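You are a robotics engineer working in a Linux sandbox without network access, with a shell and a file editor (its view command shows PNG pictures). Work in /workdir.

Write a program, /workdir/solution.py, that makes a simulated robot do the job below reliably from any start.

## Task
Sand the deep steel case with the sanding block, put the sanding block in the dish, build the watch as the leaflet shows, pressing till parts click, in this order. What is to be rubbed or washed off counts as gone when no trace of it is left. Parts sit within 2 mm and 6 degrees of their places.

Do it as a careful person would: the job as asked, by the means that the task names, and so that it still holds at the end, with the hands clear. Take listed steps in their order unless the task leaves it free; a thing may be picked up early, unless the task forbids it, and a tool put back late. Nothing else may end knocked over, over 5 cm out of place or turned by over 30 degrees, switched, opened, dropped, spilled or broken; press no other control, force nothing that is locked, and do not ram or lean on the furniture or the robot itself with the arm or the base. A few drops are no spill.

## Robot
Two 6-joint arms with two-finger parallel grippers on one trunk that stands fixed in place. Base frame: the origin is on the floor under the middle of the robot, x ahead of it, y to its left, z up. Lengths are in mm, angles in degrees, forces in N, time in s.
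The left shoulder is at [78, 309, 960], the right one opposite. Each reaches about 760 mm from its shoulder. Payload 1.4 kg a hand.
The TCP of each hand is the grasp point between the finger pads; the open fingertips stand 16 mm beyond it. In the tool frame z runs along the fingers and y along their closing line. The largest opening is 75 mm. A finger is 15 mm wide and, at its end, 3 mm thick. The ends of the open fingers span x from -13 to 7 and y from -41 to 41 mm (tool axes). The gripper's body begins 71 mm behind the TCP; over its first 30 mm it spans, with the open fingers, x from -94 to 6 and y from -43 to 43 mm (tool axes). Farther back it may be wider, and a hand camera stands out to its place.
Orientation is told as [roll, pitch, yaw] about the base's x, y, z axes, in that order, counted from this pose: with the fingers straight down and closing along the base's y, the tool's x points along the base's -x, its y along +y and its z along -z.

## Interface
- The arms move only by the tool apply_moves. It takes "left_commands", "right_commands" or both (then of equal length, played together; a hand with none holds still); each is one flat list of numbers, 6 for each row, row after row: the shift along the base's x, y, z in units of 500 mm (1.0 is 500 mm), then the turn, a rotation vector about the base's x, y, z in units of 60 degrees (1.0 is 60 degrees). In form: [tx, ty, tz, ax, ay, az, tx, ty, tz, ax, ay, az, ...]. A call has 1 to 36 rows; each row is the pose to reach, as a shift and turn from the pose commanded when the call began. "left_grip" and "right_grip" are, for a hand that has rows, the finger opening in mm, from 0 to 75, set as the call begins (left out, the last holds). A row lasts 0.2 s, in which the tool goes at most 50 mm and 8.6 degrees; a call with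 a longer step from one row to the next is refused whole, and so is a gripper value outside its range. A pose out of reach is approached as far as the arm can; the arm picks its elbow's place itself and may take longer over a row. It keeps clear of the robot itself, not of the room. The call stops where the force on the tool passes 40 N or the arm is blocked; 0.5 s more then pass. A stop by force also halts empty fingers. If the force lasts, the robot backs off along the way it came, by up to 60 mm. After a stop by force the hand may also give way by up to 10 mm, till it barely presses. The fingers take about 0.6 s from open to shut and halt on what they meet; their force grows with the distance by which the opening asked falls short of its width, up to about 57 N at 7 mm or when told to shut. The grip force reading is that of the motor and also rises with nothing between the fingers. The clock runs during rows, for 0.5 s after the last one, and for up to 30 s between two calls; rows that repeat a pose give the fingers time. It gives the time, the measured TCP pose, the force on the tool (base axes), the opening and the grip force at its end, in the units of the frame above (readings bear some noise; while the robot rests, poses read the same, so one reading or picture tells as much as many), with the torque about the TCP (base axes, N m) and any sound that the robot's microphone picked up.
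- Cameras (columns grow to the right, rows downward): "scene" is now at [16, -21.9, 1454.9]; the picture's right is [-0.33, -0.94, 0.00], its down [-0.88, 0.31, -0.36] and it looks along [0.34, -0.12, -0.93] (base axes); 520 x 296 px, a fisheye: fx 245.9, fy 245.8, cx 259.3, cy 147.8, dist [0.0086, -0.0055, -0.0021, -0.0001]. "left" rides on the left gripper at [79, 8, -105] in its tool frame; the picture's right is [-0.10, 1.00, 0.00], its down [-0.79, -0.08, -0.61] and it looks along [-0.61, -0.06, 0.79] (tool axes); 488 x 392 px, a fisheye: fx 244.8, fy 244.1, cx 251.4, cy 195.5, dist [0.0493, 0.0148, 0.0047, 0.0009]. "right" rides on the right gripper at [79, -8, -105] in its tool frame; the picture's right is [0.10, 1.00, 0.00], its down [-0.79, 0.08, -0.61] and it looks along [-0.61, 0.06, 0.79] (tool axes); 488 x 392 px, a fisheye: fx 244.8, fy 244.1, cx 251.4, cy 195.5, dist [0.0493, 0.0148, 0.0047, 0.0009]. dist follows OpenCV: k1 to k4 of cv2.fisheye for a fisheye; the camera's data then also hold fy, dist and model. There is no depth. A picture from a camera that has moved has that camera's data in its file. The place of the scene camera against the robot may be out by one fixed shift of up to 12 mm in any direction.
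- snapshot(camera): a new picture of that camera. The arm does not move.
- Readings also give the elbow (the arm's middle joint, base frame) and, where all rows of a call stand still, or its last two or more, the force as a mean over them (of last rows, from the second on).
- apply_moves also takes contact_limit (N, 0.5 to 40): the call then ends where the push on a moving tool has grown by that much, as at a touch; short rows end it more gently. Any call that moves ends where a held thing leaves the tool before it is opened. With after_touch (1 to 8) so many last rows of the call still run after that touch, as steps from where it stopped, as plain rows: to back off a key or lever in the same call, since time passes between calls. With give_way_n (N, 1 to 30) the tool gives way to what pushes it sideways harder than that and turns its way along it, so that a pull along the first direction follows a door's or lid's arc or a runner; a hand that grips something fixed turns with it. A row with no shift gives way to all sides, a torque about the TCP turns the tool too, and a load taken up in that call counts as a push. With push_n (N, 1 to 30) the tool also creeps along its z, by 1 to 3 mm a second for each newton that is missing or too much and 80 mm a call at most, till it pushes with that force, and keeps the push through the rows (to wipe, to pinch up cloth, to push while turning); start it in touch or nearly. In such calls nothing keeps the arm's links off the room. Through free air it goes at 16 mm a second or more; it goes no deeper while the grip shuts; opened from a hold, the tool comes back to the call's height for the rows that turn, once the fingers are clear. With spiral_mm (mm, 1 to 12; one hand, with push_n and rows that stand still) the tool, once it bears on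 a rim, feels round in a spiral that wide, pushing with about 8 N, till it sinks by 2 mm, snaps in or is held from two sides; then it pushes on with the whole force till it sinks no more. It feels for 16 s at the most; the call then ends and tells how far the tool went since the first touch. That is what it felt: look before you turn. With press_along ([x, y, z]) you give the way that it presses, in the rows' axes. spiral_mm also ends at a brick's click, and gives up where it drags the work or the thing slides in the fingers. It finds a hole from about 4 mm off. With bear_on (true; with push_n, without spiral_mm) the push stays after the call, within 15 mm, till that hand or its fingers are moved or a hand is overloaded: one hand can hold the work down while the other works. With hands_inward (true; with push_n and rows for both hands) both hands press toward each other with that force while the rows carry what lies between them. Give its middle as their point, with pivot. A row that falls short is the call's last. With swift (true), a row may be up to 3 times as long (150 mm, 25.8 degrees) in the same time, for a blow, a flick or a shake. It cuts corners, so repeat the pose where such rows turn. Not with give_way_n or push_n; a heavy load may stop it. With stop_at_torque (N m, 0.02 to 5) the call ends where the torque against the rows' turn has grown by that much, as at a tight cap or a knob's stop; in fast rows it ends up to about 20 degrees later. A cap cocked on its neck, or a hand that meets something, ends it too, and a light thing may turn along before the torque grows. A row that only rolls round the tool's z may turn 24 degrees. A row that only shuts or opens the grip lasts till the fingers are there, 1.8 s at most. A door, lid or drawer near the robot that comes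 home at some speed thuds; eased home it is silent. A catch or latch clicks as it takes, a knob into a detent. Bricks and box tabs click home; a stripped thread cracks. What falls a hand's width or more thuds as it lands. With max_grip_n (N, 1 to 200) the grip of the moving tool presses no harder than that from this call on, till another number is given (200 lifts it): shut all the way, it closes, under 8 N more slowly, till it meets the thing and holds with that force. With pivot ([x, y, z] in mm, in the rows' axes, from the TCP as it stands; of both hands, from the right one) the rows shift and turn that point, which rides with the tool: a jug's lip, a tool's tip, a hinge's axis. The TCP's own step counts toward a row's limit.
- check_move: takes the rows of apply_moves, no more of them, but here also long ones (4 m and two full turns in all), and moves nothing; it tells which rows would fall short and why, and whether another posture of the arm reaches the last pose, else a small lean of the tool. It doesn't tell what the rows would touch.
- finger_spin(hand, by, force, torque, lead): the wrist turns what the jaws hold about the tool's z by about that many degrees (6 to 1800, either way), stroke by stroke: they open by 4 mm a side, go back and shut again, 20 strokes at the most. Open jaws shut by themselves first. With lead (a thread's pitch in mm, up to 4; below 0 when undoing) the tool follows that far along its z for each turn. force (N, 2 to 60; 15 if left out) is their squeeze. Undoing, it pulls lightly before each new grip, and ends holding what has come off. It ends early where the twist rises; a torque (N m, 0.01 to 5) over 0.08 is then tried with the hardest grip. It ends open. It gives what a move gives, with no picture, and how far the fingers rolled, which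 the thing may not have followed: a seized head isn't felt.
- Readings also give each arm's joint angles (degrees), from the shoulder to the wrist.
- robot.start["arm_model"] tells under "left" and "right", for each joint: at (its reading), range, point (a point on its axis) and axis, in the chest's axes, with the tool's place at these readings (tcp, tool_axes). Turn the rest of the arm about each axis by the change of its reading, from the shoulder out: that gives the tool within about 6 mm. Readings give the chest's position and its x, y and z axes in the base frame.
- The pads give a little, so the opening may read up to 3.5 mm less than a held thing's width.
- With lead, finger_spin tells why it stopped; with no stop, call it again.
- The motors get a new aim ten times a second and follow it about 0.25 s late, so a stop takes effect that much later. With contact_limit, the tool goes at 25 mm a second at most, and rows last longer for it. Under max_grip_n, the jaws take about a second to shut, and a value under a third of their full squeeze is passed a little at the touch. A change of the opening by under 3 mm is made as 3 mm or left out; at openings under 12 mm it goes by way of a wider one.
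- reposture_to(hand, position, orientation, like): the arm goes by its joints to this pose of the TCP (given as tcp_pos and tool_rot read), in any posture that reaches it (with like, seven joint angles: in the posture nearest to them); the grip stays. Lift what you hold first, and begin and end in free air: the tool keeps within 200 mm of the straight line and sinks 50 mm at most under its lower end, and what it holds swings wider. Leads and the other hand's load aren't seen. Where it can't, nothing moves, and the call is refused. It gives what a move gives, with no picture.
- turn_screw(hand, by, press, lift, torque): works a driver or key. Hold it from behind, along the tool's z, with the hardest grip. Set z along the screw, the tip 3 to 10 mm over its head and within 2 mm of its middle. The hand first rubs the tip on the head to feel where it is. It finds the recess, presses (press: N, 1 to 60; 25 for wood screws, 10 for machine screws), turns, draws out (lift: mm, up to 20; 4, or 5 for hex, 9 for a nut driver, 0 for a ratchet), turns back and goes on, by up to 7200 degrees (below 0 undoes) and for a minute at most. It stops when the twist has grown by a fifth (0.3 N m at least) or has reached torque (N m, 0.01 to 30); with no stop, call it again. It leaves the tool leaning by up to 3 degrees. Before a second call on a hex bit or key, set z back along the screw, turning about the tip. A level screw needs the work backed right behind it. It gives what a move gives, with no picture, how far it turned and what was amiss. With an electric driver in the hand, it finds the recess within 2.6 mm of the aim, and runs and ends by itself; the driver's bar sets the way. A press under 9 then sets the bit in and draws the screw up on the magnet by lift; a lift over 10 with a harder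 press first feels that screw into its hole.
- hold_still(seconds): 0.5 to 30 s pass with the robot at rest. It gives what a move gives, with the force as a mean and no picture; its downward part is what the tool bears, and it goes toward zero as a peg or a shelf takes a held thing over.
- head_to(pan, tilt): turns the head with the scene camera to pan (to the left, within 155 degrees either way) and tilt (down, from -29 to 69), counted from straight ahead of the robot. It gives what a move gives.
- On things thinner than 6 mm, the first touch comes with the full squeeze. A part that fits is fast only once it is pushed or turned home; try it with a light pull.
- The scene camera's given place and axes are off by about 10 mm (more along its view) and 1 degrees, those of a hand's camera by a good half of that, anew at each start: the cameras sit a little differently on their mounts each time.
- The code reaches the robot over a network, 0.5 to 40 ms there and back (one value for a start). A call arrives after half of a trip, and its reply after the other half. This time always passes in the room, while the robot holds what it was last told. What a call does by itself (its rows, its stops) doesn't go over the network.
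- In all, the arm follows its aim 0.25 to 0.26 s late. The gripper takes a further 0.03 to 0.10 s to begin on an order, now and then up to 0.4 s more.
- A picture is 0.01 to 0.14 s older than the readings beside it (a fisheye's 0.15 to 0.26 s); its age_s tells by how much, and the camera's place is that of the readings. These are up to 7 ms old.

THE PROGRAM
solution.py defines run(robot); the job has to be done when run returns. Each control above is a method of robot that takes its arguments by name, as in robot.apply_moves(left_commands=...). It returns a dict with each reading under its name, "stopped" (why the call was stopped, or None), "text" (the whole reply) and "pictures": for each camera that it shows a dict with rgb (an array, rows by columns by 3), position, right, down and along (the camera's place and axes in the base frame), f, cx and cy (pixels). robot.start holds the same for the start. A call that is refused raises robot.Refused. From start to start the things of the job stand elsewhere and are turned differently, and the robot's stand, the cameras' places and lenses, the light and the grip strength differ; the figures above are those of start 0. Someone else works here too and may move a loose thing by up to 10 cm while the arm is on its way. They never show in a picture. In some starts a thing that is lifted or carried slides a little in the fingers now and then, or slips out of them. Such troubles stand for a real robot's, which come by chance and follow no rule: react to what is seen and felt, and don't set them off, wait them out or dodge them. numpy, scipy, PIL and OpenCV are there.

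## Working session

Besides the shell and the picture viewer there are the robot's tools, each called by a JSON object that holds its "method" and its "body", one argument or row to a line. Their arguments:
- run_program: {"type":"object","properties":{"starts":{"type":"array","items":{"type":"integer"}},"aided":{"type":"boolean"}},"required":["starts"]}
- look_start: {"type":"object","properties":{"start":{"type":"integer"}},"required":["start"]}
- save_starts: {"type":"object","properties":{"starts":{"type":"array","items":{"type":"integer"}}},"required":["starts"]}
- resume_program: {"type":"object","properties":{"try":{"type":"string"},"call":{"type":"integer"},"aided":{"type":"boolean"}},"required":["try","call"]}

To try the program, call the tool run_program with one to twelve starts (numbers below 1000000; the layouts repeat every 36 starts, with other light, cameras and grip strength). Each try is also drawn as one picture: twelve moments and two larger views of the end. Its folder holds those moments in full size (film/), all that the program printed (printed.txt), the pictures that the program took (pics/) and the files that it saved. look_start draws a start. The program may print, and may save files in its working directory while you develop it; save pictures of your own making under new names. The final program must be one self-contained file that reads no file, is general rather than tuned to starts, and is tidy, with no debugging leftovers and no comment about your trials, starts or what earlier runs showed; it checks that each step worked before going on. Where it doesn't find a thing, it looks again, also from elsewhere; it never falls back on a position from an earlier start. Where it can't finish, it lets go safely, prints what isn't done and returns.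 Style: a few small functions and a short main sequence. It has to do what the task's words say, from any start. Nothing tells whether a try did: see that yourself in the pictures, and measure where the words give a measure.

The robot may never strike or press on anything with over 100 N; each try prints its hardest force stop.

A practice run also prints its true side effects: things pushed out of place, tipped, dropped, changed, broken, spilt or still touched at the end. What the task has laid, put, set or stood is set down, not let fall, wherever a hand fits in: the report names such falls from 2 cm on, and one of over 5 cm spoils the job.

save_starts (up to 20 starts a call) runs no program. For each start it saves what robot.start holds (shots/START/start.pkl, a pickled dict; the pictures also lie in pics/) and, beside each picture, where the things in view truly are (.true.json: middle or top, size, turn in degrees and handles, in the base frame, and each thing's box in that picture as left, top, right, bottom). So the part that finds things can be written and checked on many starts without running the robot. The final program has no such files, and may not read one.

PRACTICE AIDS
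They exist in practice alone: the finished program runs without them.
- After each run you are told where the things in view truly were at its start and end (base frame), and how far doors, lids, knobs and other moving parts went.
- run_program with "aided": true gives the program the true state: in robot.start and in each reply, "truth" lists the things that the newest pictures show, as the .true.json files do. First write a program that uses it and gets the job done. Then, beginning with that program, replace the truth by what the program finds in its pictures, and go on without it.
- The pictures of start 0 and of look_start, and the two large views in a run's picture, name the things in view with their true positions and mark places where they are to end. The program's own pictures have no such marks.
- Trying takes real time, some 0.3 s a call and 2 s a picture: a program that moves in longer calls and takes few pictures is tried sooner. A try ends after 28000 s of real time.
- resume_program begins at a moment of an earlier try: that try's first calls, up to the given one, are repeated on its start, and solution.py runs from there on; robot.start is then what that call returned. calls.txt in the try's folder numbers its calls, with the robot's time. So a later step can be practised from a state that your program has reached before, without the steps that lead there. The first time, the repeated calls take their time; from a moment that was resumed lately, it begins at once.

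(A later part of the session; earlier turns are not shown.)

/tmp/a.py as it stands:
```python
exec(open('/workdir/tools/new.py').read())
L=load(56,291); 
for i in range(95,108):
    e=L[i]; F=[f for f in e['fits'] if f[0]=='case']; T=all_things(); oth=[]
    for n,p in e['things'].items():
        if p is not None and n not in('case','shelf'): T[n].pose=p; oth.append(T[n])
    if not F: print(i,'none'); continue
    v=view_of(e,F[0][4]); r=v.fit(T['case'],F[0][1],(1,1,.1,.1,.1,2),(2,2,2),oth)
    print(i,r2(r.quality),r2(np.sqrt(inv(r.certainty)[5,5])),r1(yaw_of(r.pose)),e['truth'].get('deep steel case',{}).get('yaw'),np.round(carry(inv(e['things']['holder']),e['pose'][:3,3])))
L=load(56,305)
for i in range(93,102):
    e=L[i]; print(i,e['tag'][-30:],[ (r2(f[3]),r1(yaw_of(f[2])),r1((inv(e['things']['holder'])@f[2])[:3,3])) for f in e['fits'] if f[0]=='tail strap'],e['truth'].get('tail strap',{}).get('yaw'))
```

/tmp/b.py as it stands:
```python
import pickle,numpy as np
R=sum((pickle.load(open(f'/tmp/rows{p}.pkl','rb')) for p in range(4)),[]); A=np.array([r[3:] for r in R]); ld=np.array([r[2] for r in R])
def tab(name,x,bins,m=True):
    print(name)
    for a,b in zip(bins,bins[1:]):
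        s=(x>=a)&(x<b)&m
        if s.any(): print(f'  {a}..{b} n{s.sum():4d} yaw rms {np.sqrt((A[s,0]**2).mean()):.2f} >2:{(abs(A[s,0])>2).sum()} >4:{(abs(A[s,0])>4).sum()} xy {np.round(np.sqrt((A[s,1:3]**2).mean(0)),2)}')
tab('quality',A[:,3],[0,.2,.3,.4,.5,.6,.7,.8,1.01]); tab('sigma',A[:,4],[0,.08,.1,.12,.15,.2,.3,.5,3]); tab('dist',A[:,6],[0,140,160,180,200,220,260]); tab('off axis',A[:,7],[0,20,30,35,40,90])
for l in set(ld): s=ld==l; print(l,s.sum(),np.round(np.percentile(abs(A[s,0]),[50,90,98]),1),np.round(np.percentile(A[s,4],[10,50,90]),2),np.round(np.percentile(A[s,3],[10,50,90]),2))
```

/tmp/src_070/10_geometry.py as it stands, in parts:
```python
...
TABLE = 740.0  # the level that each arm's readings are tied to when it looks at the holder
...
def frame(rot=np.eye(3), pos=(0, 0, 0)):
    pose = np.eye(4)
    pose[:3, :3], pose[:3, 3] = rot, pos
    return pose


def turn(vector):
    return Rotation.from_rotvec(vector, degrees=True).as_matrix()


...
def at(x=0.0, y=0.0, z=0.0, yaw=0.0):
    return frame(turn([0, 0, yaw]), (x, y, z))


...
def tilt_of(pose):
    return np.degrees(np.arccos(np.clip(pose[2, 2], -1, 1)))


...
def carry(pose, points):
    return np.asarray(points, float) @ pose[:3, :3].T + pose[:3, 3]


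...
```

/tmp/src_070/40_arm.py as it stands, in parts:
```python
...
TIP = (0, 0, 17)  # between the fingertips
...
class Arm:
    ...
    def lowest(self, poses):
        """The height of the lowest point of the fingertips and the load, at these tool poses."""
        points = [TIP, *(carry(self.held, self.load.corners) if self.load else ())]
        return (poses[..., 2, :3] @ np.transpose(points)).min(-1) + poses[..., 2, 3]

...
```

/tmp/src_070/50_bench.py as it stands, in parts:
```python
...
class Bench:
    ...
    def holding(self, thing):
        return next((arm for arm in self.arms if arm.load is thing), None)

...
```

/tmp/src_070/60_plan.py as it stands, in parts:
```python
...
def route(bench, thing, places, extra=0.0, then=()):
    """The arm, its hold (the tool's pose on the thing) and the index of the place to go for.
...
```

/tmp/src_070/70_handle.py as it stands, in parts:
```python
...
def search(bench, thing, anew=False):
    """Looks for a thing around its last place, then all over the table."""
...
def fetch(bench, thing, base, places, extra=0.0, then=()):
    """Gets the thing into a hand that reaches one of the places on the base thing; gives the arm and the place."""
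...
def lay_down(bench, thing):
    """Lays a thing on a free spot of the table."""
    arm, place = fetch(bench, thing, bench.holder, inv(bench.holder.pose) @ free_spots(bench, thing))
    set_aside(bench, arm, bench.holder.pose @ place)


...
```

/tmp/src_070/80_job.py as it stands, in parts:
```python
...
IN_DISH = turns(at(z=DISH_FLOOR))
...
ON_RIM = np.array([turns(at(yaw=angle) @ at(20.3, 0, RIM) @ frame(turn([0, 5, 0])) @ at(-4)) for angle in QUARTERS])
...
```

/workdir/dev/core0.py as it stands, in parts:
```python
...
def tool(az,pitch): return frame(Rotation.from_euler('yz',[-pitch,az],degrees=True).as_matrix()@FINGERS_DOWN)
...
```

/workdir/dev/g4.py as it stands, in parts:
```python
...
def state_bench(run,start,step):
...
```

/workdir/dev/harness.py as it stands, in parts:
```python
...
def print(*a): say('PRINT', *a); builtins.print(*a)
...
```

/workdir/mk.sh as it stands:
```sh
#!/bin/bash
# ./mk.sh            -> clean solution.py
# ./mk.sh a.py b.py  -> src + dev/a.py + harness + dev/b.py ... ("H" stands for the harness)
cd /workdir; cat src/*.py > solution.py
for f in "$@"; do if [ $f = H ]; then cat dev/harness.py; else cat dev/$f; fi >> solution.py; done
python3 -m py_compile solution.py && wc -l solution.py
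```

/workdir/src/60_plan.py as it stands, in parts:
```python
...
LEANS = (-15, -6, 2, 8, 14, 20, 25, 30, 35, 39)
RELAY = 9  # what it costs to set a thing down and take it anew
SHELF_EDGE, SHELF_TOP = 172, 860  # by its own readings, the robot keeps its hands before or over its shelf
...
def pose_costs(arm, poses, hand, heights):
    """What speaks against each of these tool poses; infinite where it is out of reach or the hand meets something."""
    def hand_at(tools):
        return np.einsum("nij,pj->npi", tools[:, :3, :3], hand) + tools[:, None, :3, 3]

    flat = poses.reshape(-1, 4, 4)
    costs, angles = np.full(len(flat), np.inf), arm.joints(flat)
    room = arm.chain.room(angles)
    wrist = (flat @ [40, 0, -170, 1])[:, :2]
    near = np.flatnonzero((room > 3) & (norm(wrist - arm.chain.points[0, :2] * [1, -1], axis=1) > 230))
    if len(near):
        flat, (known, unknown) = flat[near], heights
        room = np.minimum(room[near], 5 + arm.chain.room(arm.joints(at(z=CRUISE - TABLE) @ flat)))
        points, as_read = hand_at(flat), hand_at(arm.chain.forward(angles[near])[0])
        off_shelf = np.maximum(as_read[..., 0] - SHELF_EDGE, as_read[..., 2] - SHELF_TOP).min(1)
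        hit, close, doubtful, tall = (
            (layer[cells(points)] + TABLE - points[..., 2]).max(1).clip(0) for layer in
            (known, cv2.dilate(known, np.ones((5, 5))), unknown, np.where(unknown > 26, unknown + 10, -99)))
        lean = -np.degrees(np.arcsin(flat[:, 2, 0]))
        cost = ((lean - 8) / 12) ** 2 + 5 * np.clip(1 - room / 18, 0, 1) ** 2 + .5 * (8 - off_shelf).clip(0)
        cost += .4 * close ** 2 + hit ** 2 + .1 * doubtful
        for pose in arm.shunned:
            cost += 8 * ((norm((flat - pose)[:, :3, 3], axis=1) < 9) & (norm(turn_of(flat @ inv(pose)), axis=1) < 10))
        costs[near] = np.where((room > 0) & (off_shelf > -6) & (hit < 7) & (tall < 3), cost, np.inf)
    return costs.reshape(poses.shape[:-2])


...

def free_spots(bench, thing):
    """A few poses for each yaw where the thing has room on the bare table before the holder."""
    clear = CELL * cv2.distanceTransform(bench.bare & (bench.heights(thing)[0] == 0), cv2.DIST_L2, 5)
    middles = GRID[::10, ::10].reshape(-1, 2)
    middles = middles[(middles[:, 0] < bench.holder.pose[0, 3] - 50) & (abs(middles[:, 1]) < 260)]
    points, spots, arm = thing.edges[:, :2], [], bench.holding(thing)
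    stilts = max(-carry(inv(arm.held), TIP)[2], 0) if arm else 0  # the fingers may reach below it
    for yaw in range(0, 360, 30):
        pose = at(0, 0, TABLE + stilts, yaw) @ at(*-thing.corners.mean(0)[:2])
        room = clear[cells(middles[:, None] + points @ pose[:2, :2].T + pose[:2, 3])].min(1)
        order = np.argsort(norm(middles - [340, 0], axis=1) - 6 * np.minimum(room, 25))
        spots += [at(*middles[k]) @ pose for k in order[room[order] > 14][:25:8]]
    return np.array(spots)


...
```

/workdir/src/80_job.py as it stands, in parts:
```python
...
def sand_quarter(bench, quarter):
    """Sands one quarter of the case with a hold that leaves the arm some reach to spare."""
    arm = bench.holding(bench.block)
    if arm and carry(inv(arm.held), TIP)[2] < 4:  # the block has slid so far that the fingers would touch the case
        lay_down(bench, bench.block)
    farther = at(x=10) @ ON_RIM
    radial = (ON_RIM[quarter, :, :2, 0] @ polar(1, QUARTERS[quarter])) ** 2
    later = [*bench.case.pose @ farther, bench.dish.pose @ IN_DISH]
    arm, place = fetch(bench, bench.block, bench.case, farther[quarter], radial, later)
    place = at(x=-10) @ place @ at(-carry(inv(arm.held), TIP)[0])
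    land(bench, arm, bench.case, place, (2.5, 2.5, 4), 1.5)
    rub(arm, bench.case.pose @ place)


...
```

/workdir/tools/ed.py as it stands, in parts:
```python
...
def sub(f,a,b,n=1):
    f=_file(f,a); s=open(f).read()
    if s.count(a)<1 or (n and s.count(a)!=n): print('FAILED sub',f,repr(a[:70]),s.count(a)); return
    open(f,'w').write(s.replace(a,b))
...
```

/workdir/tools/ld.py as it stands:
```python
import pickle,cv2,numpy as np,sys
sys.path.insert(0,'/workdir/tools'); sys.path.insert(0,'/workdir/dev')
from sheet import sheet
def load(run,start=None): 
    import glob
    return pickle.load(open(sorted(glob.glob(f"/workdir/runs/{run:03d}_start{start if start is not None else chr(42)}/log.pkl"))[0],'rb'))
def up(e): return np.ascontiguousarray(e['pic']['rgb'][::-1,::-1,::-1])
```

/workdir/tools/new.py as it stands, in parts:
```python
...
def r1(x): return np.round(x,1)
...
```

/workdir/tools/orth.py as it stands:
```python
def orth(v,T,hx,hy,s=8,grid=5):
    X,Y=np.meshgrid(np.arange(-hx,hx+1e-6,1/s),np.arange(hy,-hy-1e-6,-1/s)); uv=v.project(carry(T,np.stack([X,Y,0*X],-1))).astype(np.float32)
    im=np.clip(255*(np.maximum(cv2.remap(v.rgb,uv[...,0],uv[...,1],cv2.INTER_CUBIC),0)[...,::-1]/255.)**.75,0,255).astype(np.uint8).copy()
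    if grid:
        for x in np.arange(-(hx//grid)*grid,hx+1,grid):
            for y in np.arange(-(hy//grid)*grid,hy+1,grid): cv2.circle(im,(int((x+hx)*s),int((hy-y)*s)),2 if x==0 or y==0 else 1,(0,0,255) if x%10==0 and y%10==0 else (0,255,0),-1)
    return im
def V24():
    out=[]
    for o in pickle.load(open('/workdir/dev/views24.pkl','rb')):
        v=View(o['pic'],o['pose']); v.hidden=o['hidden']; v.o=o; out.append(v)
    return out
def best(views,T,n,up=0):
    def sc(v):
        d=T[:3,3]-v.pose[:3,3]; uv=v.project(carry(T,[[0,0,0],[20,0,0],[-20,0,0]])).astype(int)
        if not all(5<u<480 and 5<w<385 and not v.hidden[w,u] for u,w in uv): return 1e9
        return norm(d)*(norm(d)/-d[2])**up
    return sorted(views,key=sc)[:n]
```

View /workdir/v/a.png

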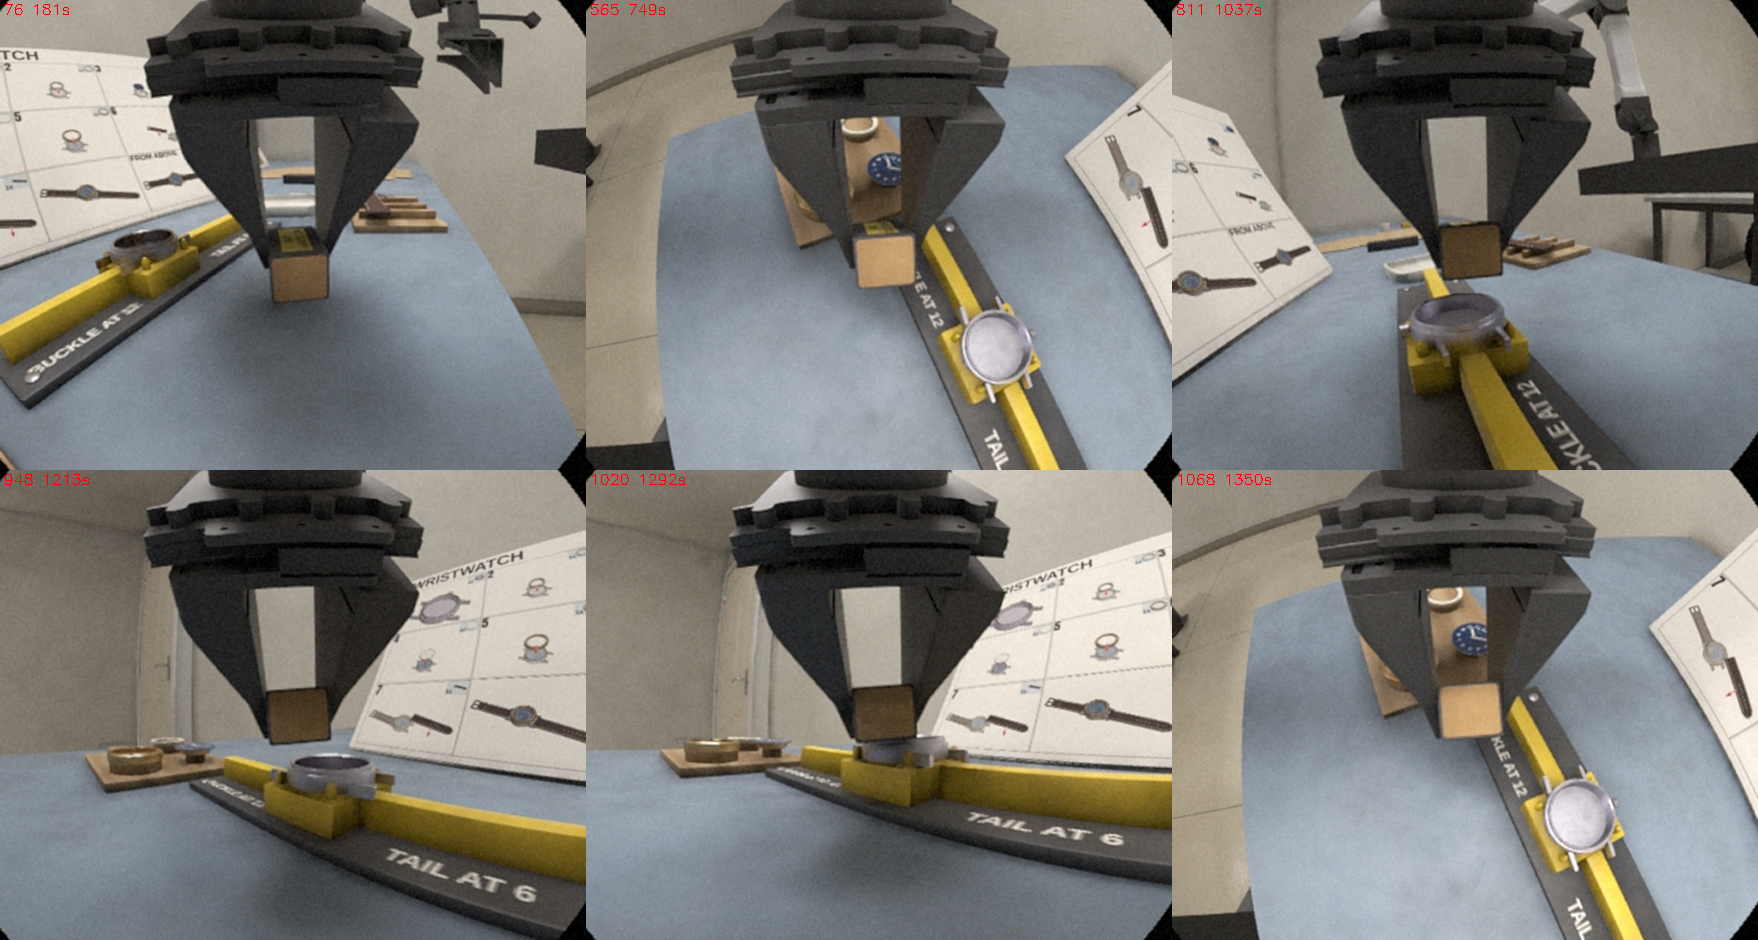

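```bash
cd /workdir && cat > dev/lean1.py <<'E'
# lean of the tool at the last look before each rub, in clean runs
import sys,glob,json,re,numpy as np
for run in map(int,sys.argv[1:]):
  for D in sorted(glob.glob(f'/workdir/runs/{run:03d}_start*')):
    calls=[l.split() for l in open(D+'/calls.txt') if l[0].isdigit()]
    F={int(re.search(r'/(\d+)_',p[len(D):])[1]):p for p in glob.glob(D+'/pics/*.json') if 'true' not in p and 'scene' not in p}
    C=[int(c[0]) for c in calls if c[3]=='snapshot']; F=dict(zip(C,[F[k] for k in sorted(F) if k]))
    rubs=[k for k in range(1,len(C)) if C[k]-C[k-1]>44]; out=[]
    for k in rubs:
        j=json.load(open(F[C[k-1]])); a,d,r=(np.array(j[n]) for n in('along','down','right'))
        x=-.61*a-.79*d+(-.1 if 'left' in F[C[k-1]] else .1)*r; out.append(int(round(-np.degrees(np.arcsin(np.clip(x[2],-1,1))))))
    print(D[-3:],*out)
E
python3 dev/lean1.py 70 71 72; cat src/10_geometry.py | sed -n 1,103p; cat rs
```

```text
336 19 19 21 22 26 27 24 25 25 26 26 27 32 32 27 28
337 13 12 13 13 14 13 13 14 9 9 12 12 12 12 12 12
338 15 15 18 18 21 23 23 24 20 20 22 24 29 20 17 17
339 26 27 29 29 27 27 31 32 32 32 30 30 34 33 33 34
340 24 25 26 25 29 30 12 12 7 6 11 12 15 15 11 12
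341 29 32 34 36 43 46 42 45 43 43 46 46 55 55 48 48
342 16 17 16 17 21 22 20 21 22 23 24 25 14 14 13 15
343 32 33 34 34 38 40 37 38 39 41 44 44 49 50 47 47
344 22 23 25 26 28 29 28 29 28 29 29 29 34 34 31 32
345 18 20 24 25 33 18 21 22 21 23 21 19 20 18 21 23
346 32 34 33 36 38 38 40 43 31 31 35 35 34 38 38 41
347 17 17 18 18 18 19 24 24 20 20 24 25 27 27 20 21
348 28 30 30 30 32 32 31 31 28 30 31 35 37 36 35 34
349 25 26 30 31 37 38 32 34 26 27 29 30 35 31 28 29
350 24 25 26 26 28 28 29 30 27 27 30 31 34 27 27 28
351 30 32 34 33 35 35 36 42 39 39 39 43 46 46 48 48
352 21 22 22 23 26 26 27 23 21 19 20 19 21 21 20 20
353 26 25 25 25 29 30 26 30 30 31 32 32 29 29 25 25
354 32 34 33 31 32 34 40 42 39 40 39 39 41 42 48 47
355 15 15 17 15 15 15 20 20 15 18 20 20 21 21 31 20
356 2 1 1 1 1 1 1 1 1 1 1 1 1 1 1 1
357 6 5 9 8 4 4 7 7 2 3 3 3 3 3 7 7
358 14 14 17 18 15 15 18 19 15 15 20 20 18 13 17 18
359 19 21 22 24 25 26 27 27 28 31 34 36 35 35 38 38 20 20 19 19 21 20 20 20
360 23 29 33 31 37 38 36 38 35 35 36 36 41 45 27 28
361 27 28 26 27 27 26 33 34 30 30 28 28 27 27 34 35
362 32 32 30 29 31 31 31 30 33 33 31 32 30 30 33 32
363 33 36 38 37 38 39 41 42 40 45 45 46 44 49 53 56
364 17 16 18 16 13 13 19 19 14 12 16 16 9 9 12 12
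365 7 8 11 11 6 6 10 10 7 6 11 10 6 5 10 10
366 17 17 16 15 14 16 15 15 16 16 14 14 15 15 14 14
367 19 20 21 22 22 23 23 19 18 22 31 19 18 17 18 18
368 18 16 15 15 17 17 14 14 16 16 15 16 20 22 18 18
369 23 24 27 27 29 30 33 33 28 29 29 30 43 43 39 40
370 18 19 19 20 24 24 20 21 24 16 15 16 19 19 14 14
371 23 24 27 28 29 29 32 32 31 32 33 34 37 38 39 40
"""Sands the watch case, puts the sanding block in the dish and builds the watch."""
from contextlib import suppress
from functools import cached_property
from itertools import cycle, islice
from typing import NamedTuple

import cv2
import numpy as np
from numpy.linalg import inv, norm
from scipy.ndimage import gaussian_filter, gaussian_filter1d
from scipy.optimize import linprog
from scipy.signal import fftconvolve
from scipy.spatial.transform import Rotation

# ------------------------------------------------------------------ frames (4x4; mm and degrees)

UP = np.array([0.0, 0.0, 1.0])
FINGERS_DOWN = np.diag([-1.0, 1.0, -1.0])
TABLE = 740.0  # the level that each arm's readings are tied to when it looks at the holder


class Trouble(Exception):
    """A step did not work this time."""


class Defeat(Exception):
    """A step can't be done."""


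def frame(rot=np.eye(3), pos=(0, 0, 0)):
    pose = np.eye(4)
    pose[:3, :3], pose[:3, 3] = rot, pos
    return pose


def turn(vector):
    return Rotation.from_rotvec(vector, degrees=True).as_matrix()


def turn_of(pose):
    return Rotation.from_matrix(pose[..., :3, :3]).as_rotvec(degrees=True)


def at(x=0.0, y=0.0, z=0.0, yaw=0.0):
    return frame(turn([0, 0, yaw]), (x, y, z))


def turns(place, step=30):
    return np.array([place @ at(yaw=yaw) for yaw in range(0, 360, step)])


def yaw_of(pose):
    """Taken from the y axis, so that a tool's yaw does not depend on its lean."""
    return np.degrees(np.arctan2(-pose[..., 0, 1], pose[..., 1, 1]))


def tilt_of(pose):
    return np.degrees(np.arccos(np.clip(pose[2, 2], -1, 1)))


def levelled(pose, z=None):
    return at(pose[0, 3], pose[1, 3], pose[2, 3] if z is None else z, yaw_of(pose))


def carry(pose, points):
    return np.asarray(points, float) @ pose[:3, :3].T + pose[:3, 3]


def wrap(angle):
    return (angle + 180) % 360 - 180


def apart(a, b):
    """Distance of two frames, seen from above."""
    return norm(a[:2, 3] - b[:2, 3])


def unmoved(a, b):
    return apart(a, b) + 20 * norm(a[:2, 0] - b[:2, 0]) < 7


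def between(start, end, share):
    return frame(turn(share * turn_of(end @ inv(start))) @ start[:3, :3],
                 start[:3, 3] + share * (end[:3, 3] - start[:3, 3]))


def polar(radius, angle):
    return radius * np.array([np.cos(np.radians(angle)), np.sin(np.radians(angle))])


def rect(x0, x1, y0, y1):
    return np.array([[x0, y0], [x1, y0], [x1, y1], [x0, y1]], float)


def rounded(half_x, half_y, radius, steps=5):
    angles = np.radians([90 * (corner + share) for corner in range(4) for share in np.linspace(0, 1, steps)])
    centres = np.repeat([[1, 1], [-1, 1], [-1, -1], [1, -1]], steps, 0) * [half_x - radius, half_y - radius]
    return centres + radius * np.c_[np.cos(angles), np.sin(angles)]


def disc(radius, x=0.0, y=0.0, sides=48):
    angles = np.arange(sides) * 2 * np.pi / sides
    return [x, y] + radius / np.cos(np.pi / sides) * np.c_[np.cos(angles), np.sin(angles)]
#!/bin/bash
# ./rs RUN START STEP [LAST_STEP] : append the saved state to solution.py (after ./mk.sh ... H) and tell the call number
cd /workdir; python3 - "$@" <<'P'
import sys,pickle,zlib,base64
run,start,step=map(int,sys.argv[1:4]); S=[s for s in pickle.load(open(f'runs/{run:03d}_start{start}/states.pkl','rb')) if s['step']==step][0]
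open('solution.py','a').write(f"\nimport zlib,base64\nRESUME=pickle.loads(zlib.decompress(base64.b64decode({base64.b64encode(zlib.compress(pickle.dumps(S)))!r})))\nLAST_STEP={sys.argv[4] if len(sys.argv)>4 else 99}\n")
print(f'try {run:03d}_start{start} call',S['call'])
P
```

```bash
cd /workdir && cat tools/ed.py && python3 - <<'E'
exec(open('tools/ed.py').read())
sub('10', '''def levelled(pose, z=None):''', '''def lean_of(tool):
    return -np.degrees(np.arcsin(tool[..., 2, 0]))


def levelled(pose, z=None):''')
sub('60', '''        lean = -np.degrees(np.arcsin(flat[:, 2, 0]))
        cost = ((lean - 8) / 12) ** 2 +''', '''        cost = ((lean_of(flat) - 8) / 12) ** 2 +''')
sub('60', '''RELAY = 9 ''', '''MOST_LEAN = 45  # much more would bring the hand's camera down on the table
RELAY = 9 ''')
sub('60', '''def free_spots(bench, thing):''', '''def touching_down(arm):
    """How the load meets a level top: tipped if it has turned too far in the fingers, raised if they reach below it."""
    hold = inv(arm.held)
    tipped = frame(turn((lean_of(hold) - np.clip(lean_of(hold), -MOST_LEAN / 2, MOST_LEAN)) * hold[:3, 1]))
    return at(z=max(-arm.lowest(tipped @ hold), 0)) @ tipped


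def free_spots(bench, thing):''')
sub('60', '''    stilts = max(-carry(inv(arm.held), TIP)[2], 0) if arm else 0  # the fingers may reach below it
    for yaw in range(0, 360, 30):
        pose = at(0, 0, TABLE + stilts, yaw) @ at(*-thing.corners.mean(0)[:2])
''', '''    for yaw in range(0, 360, 30):
        pose = at(0, 0, TABLE, yaw) @ at(*-thing.corners.mean(0)[:2]) @ (touching_down(arm) if arm else at())
''')
sub('80', '''    if arm and carry(inv(arm.held), TIP)[2] < 4:  # the block has slid so far that the fingers would touch the case
        lay_down(bench, bench.block)
''', '''    if arm and (carry(inv(arm.held), TIP)[2] < 4 or lean_of(inv(arm.held)) > MOST_LEAN):
        lay_down(bench, bench.block)  # it has slid or turned so far in the fingers that it is to be taken anew
''')
E
diff <(cat /tmp/src_070/*.py) <(cat src/*.py); awk 'length>120' src/*.py; cat dev/g4.py; ls runs | tail -60 | tr '\n' ' '
```

```text
import glob as _g
def _file(f,a):
    if '/' in f: return f
    F=[p for p in sorted(_g.glob('/workdir/src/*.py')) if a in open(p).read()]
    G=[p for p in F if p.split('/')[-1].startswith(f)]
    return (G or F or ['/dev/null'])[0]
def sub(f,a,b,n=1):
    f=_file(f,a); s=open(f).read()
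    if s.count(a)<1 or (n and s.count(a)!=n): print('FAILED sub',f,repr(a[:70]),s.count(a)); return
    open(f,'w').write(s.replace(a,b))
def cut(f,a,b,new):
    """replace from the start of a up to (not including) b"""
    f=_file(f,a); s=open(f).read()
    if s.count(a)!=1 or (b and b not in s[s.index(a)+1:]): print('FAILED cut',f,repr(a[:70]),s.count(a)); return
    i=s.index(a); j=s.index(b,i+1) if b else len(s); open(f,'w').write(s[:i]+new+s[j:])
60a61,64
> def lean_of(tool):
>     return -np.degrees(np.arcsin(tool[..., 2, 0]))
> 
> 
1110a1115
> MOST_LEAN = 45  # much more would bring the hand's camera down on the table
1145,1146c1150
<         lean = -np.degrees(np.arcsin(flat[:, 2, 0]))
<         cost = ((lean - 8) / 12) ** 2 + 5 * np.clip(1 - room / 18, 0, 1) ** 2 + .5 * (8 - off_shelf).clip(0)
---
>         cost = ((lean_of(flat) - 8) / 12) ** 2 + 5 * np.clip(1 - room / 18, 0, 1) ** 2 + .5 * (8 - off_shelf).clip(0)
1164a1169,1175
> def touching_down(arm):
>     """How the load meets a level top: tipped if it has turned too far in the fingers, raised if they reach below it."""
>     hold = inv(arm.held)
>     tipped = frame(turn((lean_of(hold) - np.clip(lean_of(hold), -MOST_LEAN / 2, MOST_LEAN)) * hold[:3, 1]))
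>     return at(z=max(-arm.lowest(tipped @ hold), 0)) @ tipped
> 
> 
1171d1181
<     stilts = max(-carry(inv(arm.held), TIP)[2], 0) if arm else 0  # the fingers may reach below it
1173c1183
<         pose = at(0, 0, TABLE + stilts, yaw) @ at(*-thing.corners.mean(0)[:2])
---
>         pose = at(0, 0, TABLE, yaw) @ at(*-thing.corners.mean(0)[:2]) @ (touching_down(arm) if arm else at())
1546,1547c1556,1557
<     if arm and carry(inv(arm.held), TIP)[2] < 4:  # the block has slid so far that the fingers would touch the case
<         lay_down(bench, bench.block)
---
>     if arm and (carry(inv(arm.held), TIP)[2] < 4 or lean_of(inv(arm.held)) > MOST_LEAN):
>         lay_down(bench, bench.block)  # it has slid or turned so far in the fingers that it is to be taken anew
exec(open('/workdir/tools/new.py').read())
def state_bench(run,start,step):
    R=[s for s in pickle.load(open(f'/workdir/runs/{run:03d}_start{start}/states.pkl','rb')) if s['step']==step][0]
    f=Arm.find_mount; Arm.find_mount=lambda a,p:None
    b=Bench(type('R',(),{'start':{**_START0,**R['start']}})); Arm.find_mount=f
    T={t.name:t for t in b.things}
    for n,d in R['things'].items(): vars(T[n]).update(d)
    for a,d in zip(b.arms,R['arms']): vars(a).update(d); a.load=a.load and T[a.load]
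    b.parts=[T[n] for n in R['loose']]; b.bare=np.unpackbits(R['bare'])[:b.bare.size].reshape(b.bare.shape); b.active=next((a for a in b.arms if a.side==R['active']),None)
    return b
if __name__=='__main__':
    b=state_bench(41,260,7); L=load(41,260); g=b.glass; print(r1(b.case.pose[:3,3]))
    places=b.case.pose@at(z=2)@turns(g.seat); H=b.heights(g)
    for arm in b.arms:
        for lean in LEANS:
            hold=g.grips[0]@fingertips(0,lean); P=(b.case.pose@at(z=2)@turns(g.seat,15))@hold; Q=g.pose@np.array(g.grips)@fingertips(0,lean)
            f=lambda P:' '.join('  .' if c>99 else f'{c:3.0f}' for c in pose_costs(arm,P,48,H))
            print(arm.side[0],f'{lean:3d}',f(P),'|',f(Q))
061_start333 061_start334 061_start335 062_start324 062_start327 062_start330 062_start333 063_start327 064_start327 065_start327 066_start327 067_start327 068_start305 068_start307 068_start310 068_start315 068_start324 068_start327 069_start295 069_start305 069_start310 069_start315 069_start327 069_start328 070_start336 070_start337 070_start338 070_start339 070_start340 070_start341 070_start342 070_start343 070_start344 070_start345 070_start346 070_start347 071_start348 071_start349 071_start350 071_start351 071_start352 071_start353 071_start354 071_start355 071_start356 071_start357 071_start358 071_start359 072_start360 072_start361 072_start362 072_start363 072_start364 072_start365 072_start366 072_start367 072_start368 072_start369 072_start370 072_start371 
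```

```bash
cd /workdir && python3 - <<'E'
exec(open('tools/ed.py').read())
sub('60','''    tipped = frame(turn((lean_of(hold) - np.clip(lean_of(hold), -MOST_LEAN / 2, MOST_LEAN)) * hold[:3, 1]))''','''    tipped = frame(turn(max(lean_of(hold) - MOST_LEAN, 0) * hold[:3, 1]))''')
E
for d in runs/0[4-6]*_start{3,39,75,111,147,183,219,255,291,327}; do [ -f $d/states.pkl ] && python3 -c "
import pickle,sys
S=pickle.load(open('$d/states.pkl','rb')); print('$d',[(s['step'],[a['load'] for a in s['arms'] if a['load']]) for s in S if s['step'] in (3,4)])"; done; cat tools/new.py | head -30
```

```text
runs/042_start291 [(3, []), (4, [])]
runs/052_start291 [(3, []), (4, [])]
runs/055_start291 [(3, []), (4, [])]
runs/056_start291 [(3, []), (4, [])]
runs/057_start291 [(3, []), (4, [])]
runs/059_start291 [(3, []), (4, ['sanding block'])]
runs/062_start327 [(3, []), (4, ['sanding block'])]
runs/068_start327 [(3, []), (4, [])]
runs/069_start327 [(3, []), (4, [])]
import sys,glob; sys.path.insert(0,'/workdir/tools')
from ld import *
for _f in sorted(glob.glob('/workdir/src/*.py')): exec(compile(open(_f).read(),_f,'exec'))
np.set_printoptions(linewidth=200,suppress=True)
def r1(x): return np.round(x,1)
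def r2(x): return np.round(x,2)
exec(open('/workdir/tools/orth.py').read())
def table_gain(rgb):
    c=rgb[:200].reshape(-1,3).astype(float); c=c[c.sum(1)>150]; b=(c[:,2]-c[:,0])/c.sum(1); return TABLE_COLOUR/np.median(c[b>np.percentile(b,75)],0)
def V24():
    out=[]; G={}
    O=pickle.load(open('/workdir/dev/views24.pkl','rb'))
    for o in O: G.setdefault((o['start'],o['side']),[]).append(table_gain(o['pic']['rgb']))
    for o in O:
        v=View(o['pic'],o['pose'],np.median(G[o['start'],o['side']],0)); v.hidden|=o['hidden']; v.o=o; out.append(v)
    return out
def mark(v,thing,pose,others=(),reach=2):
    e,_=v.visible_edges(thing,pose,others)
    if len(e)==0: return
    p,n,s=v.trace(e,pose,reach); q=v.project(carry(pose,e[:,:3])); v.marks=getattr(v,'marks',[])+[(q,(abs(((q-p)*n).sum(1))<.8)&(s>3))]
def draw(v,scale=3,crop=None,at=None,size=60):
    im=cv2.resize(np.clip(255*(v.rgb[...,::-1]/255.)**.75,0,255).astype(np.uint8),None,fx=scale,fy=scale,interpolation=cv2.INTER_CUBIC)
    for q,good in getattr(v,'marks',[]):
        for a,g in zip(q,good): cv2.circle(im,tuple(np.round((a+.5)*scale-.5).astype(int)),1 if scale>2.4 else 0,(0,255,0) if g else (0,0,255),-1)
    if at is not None:
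        c=v.project(at[:3,3]); im=cv2.getRectSubPix(im,(int(2*size*scale),int(1.6*size*scale)),tuple(float(a) for a in np.round((c+.5)*scale-.5)))
    im=im[::-1,::-1]
    if crop: im=im[int(crop[1]*scale):int(crop[3]*scale),int(crop[0]*scale):int(crop[2]*scale)]
    return im.copy()
def tune(views,build,p0,sig={},free=None,rounds=(3,2,2),dflt=1.5):
```

```bash
cd /workdir && cat > dev/lean2.py <<'E'
__name__='x'; exec(open('/workdir/dev/g4.py').read())
new=touching_down
for run,st in ((59,291),(62,327)):
    b=state_bench(run,st,4); arm=b.holding(b.block); h0=inv(arm.held); print(run,arm.side,'lean',r1(lean_of(h0)),'tip',r1(carry(h0,TIP)))
    for lean in (40,48,54,58,62,70,80):
        piv=carry(h0,(0,0,6)); hold=at(*piv)@frame(turn(-(lean-lean_of(h0))*h0[:3,1]))@at(*-piv)@h0; arm.held=inv(hold); out=[]
        for name,f in (('old',lambda a: at(z=max(-carry(inv(a.held),TIP)[2],0))),('new',new)):
            touching_down=f
            try:
                a,_,goal=route(b,b.block,b.dish.pose@IN_DISH); out.append(f'{name} '+('direct' if isinstance(goal,int) else f'spot {r1(goal[:3,3])} tilt {tilt_of(goal):.0f} lean {lean_of(goal@hold):.0f} low {arm.lowest(goal@hold):.1f}'))
            except Trouble as t: out.append(f'{name} FAIL')
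        print(' ',r1(lean_of(hold)),*out,sep=' | ')
E
python3 dev/lean2.py
```

```text
59 left lean 45.6 tip [-7.2 -0.5  7.7]
  | 40.0 | old spot [400. -10. 740.] tilt 0 lean 40 low 740.0 | new spot [400. -10. 740.] tilt 0 lean 40 low 740.0
  | 48.0 | old direct | new direct
  | 54.0 | old direct | new spot [460.   30.  743.3] tilt 9 lean 45 low 740.0
  | 58.0 | old FAIL | new spot [400.   10.  744.7] tilt 13 lean 45 low 740.0
  | 62.0 | old FAIL | new spot [400.   10.  746.2] tilt 17 lean 45 low 740.0
  | 70.0 | old FAIL | new spot [400.  -10.  748.9] tilt 25 lean 45 low 740.0
  | 80.0 | old FAIL | new spot [400.   10.  752.1] tilt 35 lean 45 low 740.0
62 left lean 40.2 tip [-4.3 -0.2  4.9]
  | 40.0 | old spot [400.  10. 740.] tilt 0 lean 40 low 740.0 | new spot [400.  10. 740.] tilt 0 lean 40 low 740.0
  | 48.0 | old direct | new direct
  | 54.0 | old direct | new spot [460.  -30.  743.3] tilt 9 lean 45 low 740.0
  | 58.0 | old FAIL | new spot [460.  -30.  744.8] tilt 13 lean 45 low 740.0
  | 62.0 | old FAIL | new spot [460.  -30.  746.2] tilt 17 lean 45 low 740.0
  | 70.0 | old FAIL | new spot [400.  -10.  748.9] tilt 25 lean 45 low 740.0
  | 80.0 | old FAIL | new spot [400.  -10.  752.1] tilt 35 lean 45 low 740.0
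```

```bash
cd /workdir && cat dev/nosand.py; cat > dev/tipdown.py <<'E'

def sand(bench):
    global MOST_LEAN
    arm, place = fetch(bench, bench.block, bench.case, (at(x=10) @ ON_RIM)[0])
    MOST_LEAN = lean_of(inv(arm.held)) - 18
    lay_down(bench, bench.block)
    MOST_LEAN = 45
E
./mk.sh tipdown.py H; cat ev; cat lg
```

```text
def sand(bench): pass
1954 solution.py
#!/bin/bash
# ev RUN START... : events
r=$1; shift
for s in "$@"; do echo "== $s"; grep "${P:-TR\|TEXT\|PRINT\|STEP}" $(printf "runs/%03d_start%d/log.txt" $((10#$r)) $s) | sed 's/  */ /g; s/\.0 / /g; s/\.0,/,/g' | cut -c1-${W:-170}; done
#!/bin/bash
# lg run start 'pattern' nlines [occurrence] [exclude]
f=$(printf "/workdir/runs/%03d_start%d/log.txt" $((10#$1)) $2)
n=$(grep -n -- "$3" $f | sed -n "${5:-1}p" | cut -d: -f1)
tail -n +$n $f | grep -v -- "${6:-^zzz}" | head -${4:-30} | sed 's/  */ /g; s/\.0 / /g; s/-0 /0 /g' | cut -c1-${W:-200}
```

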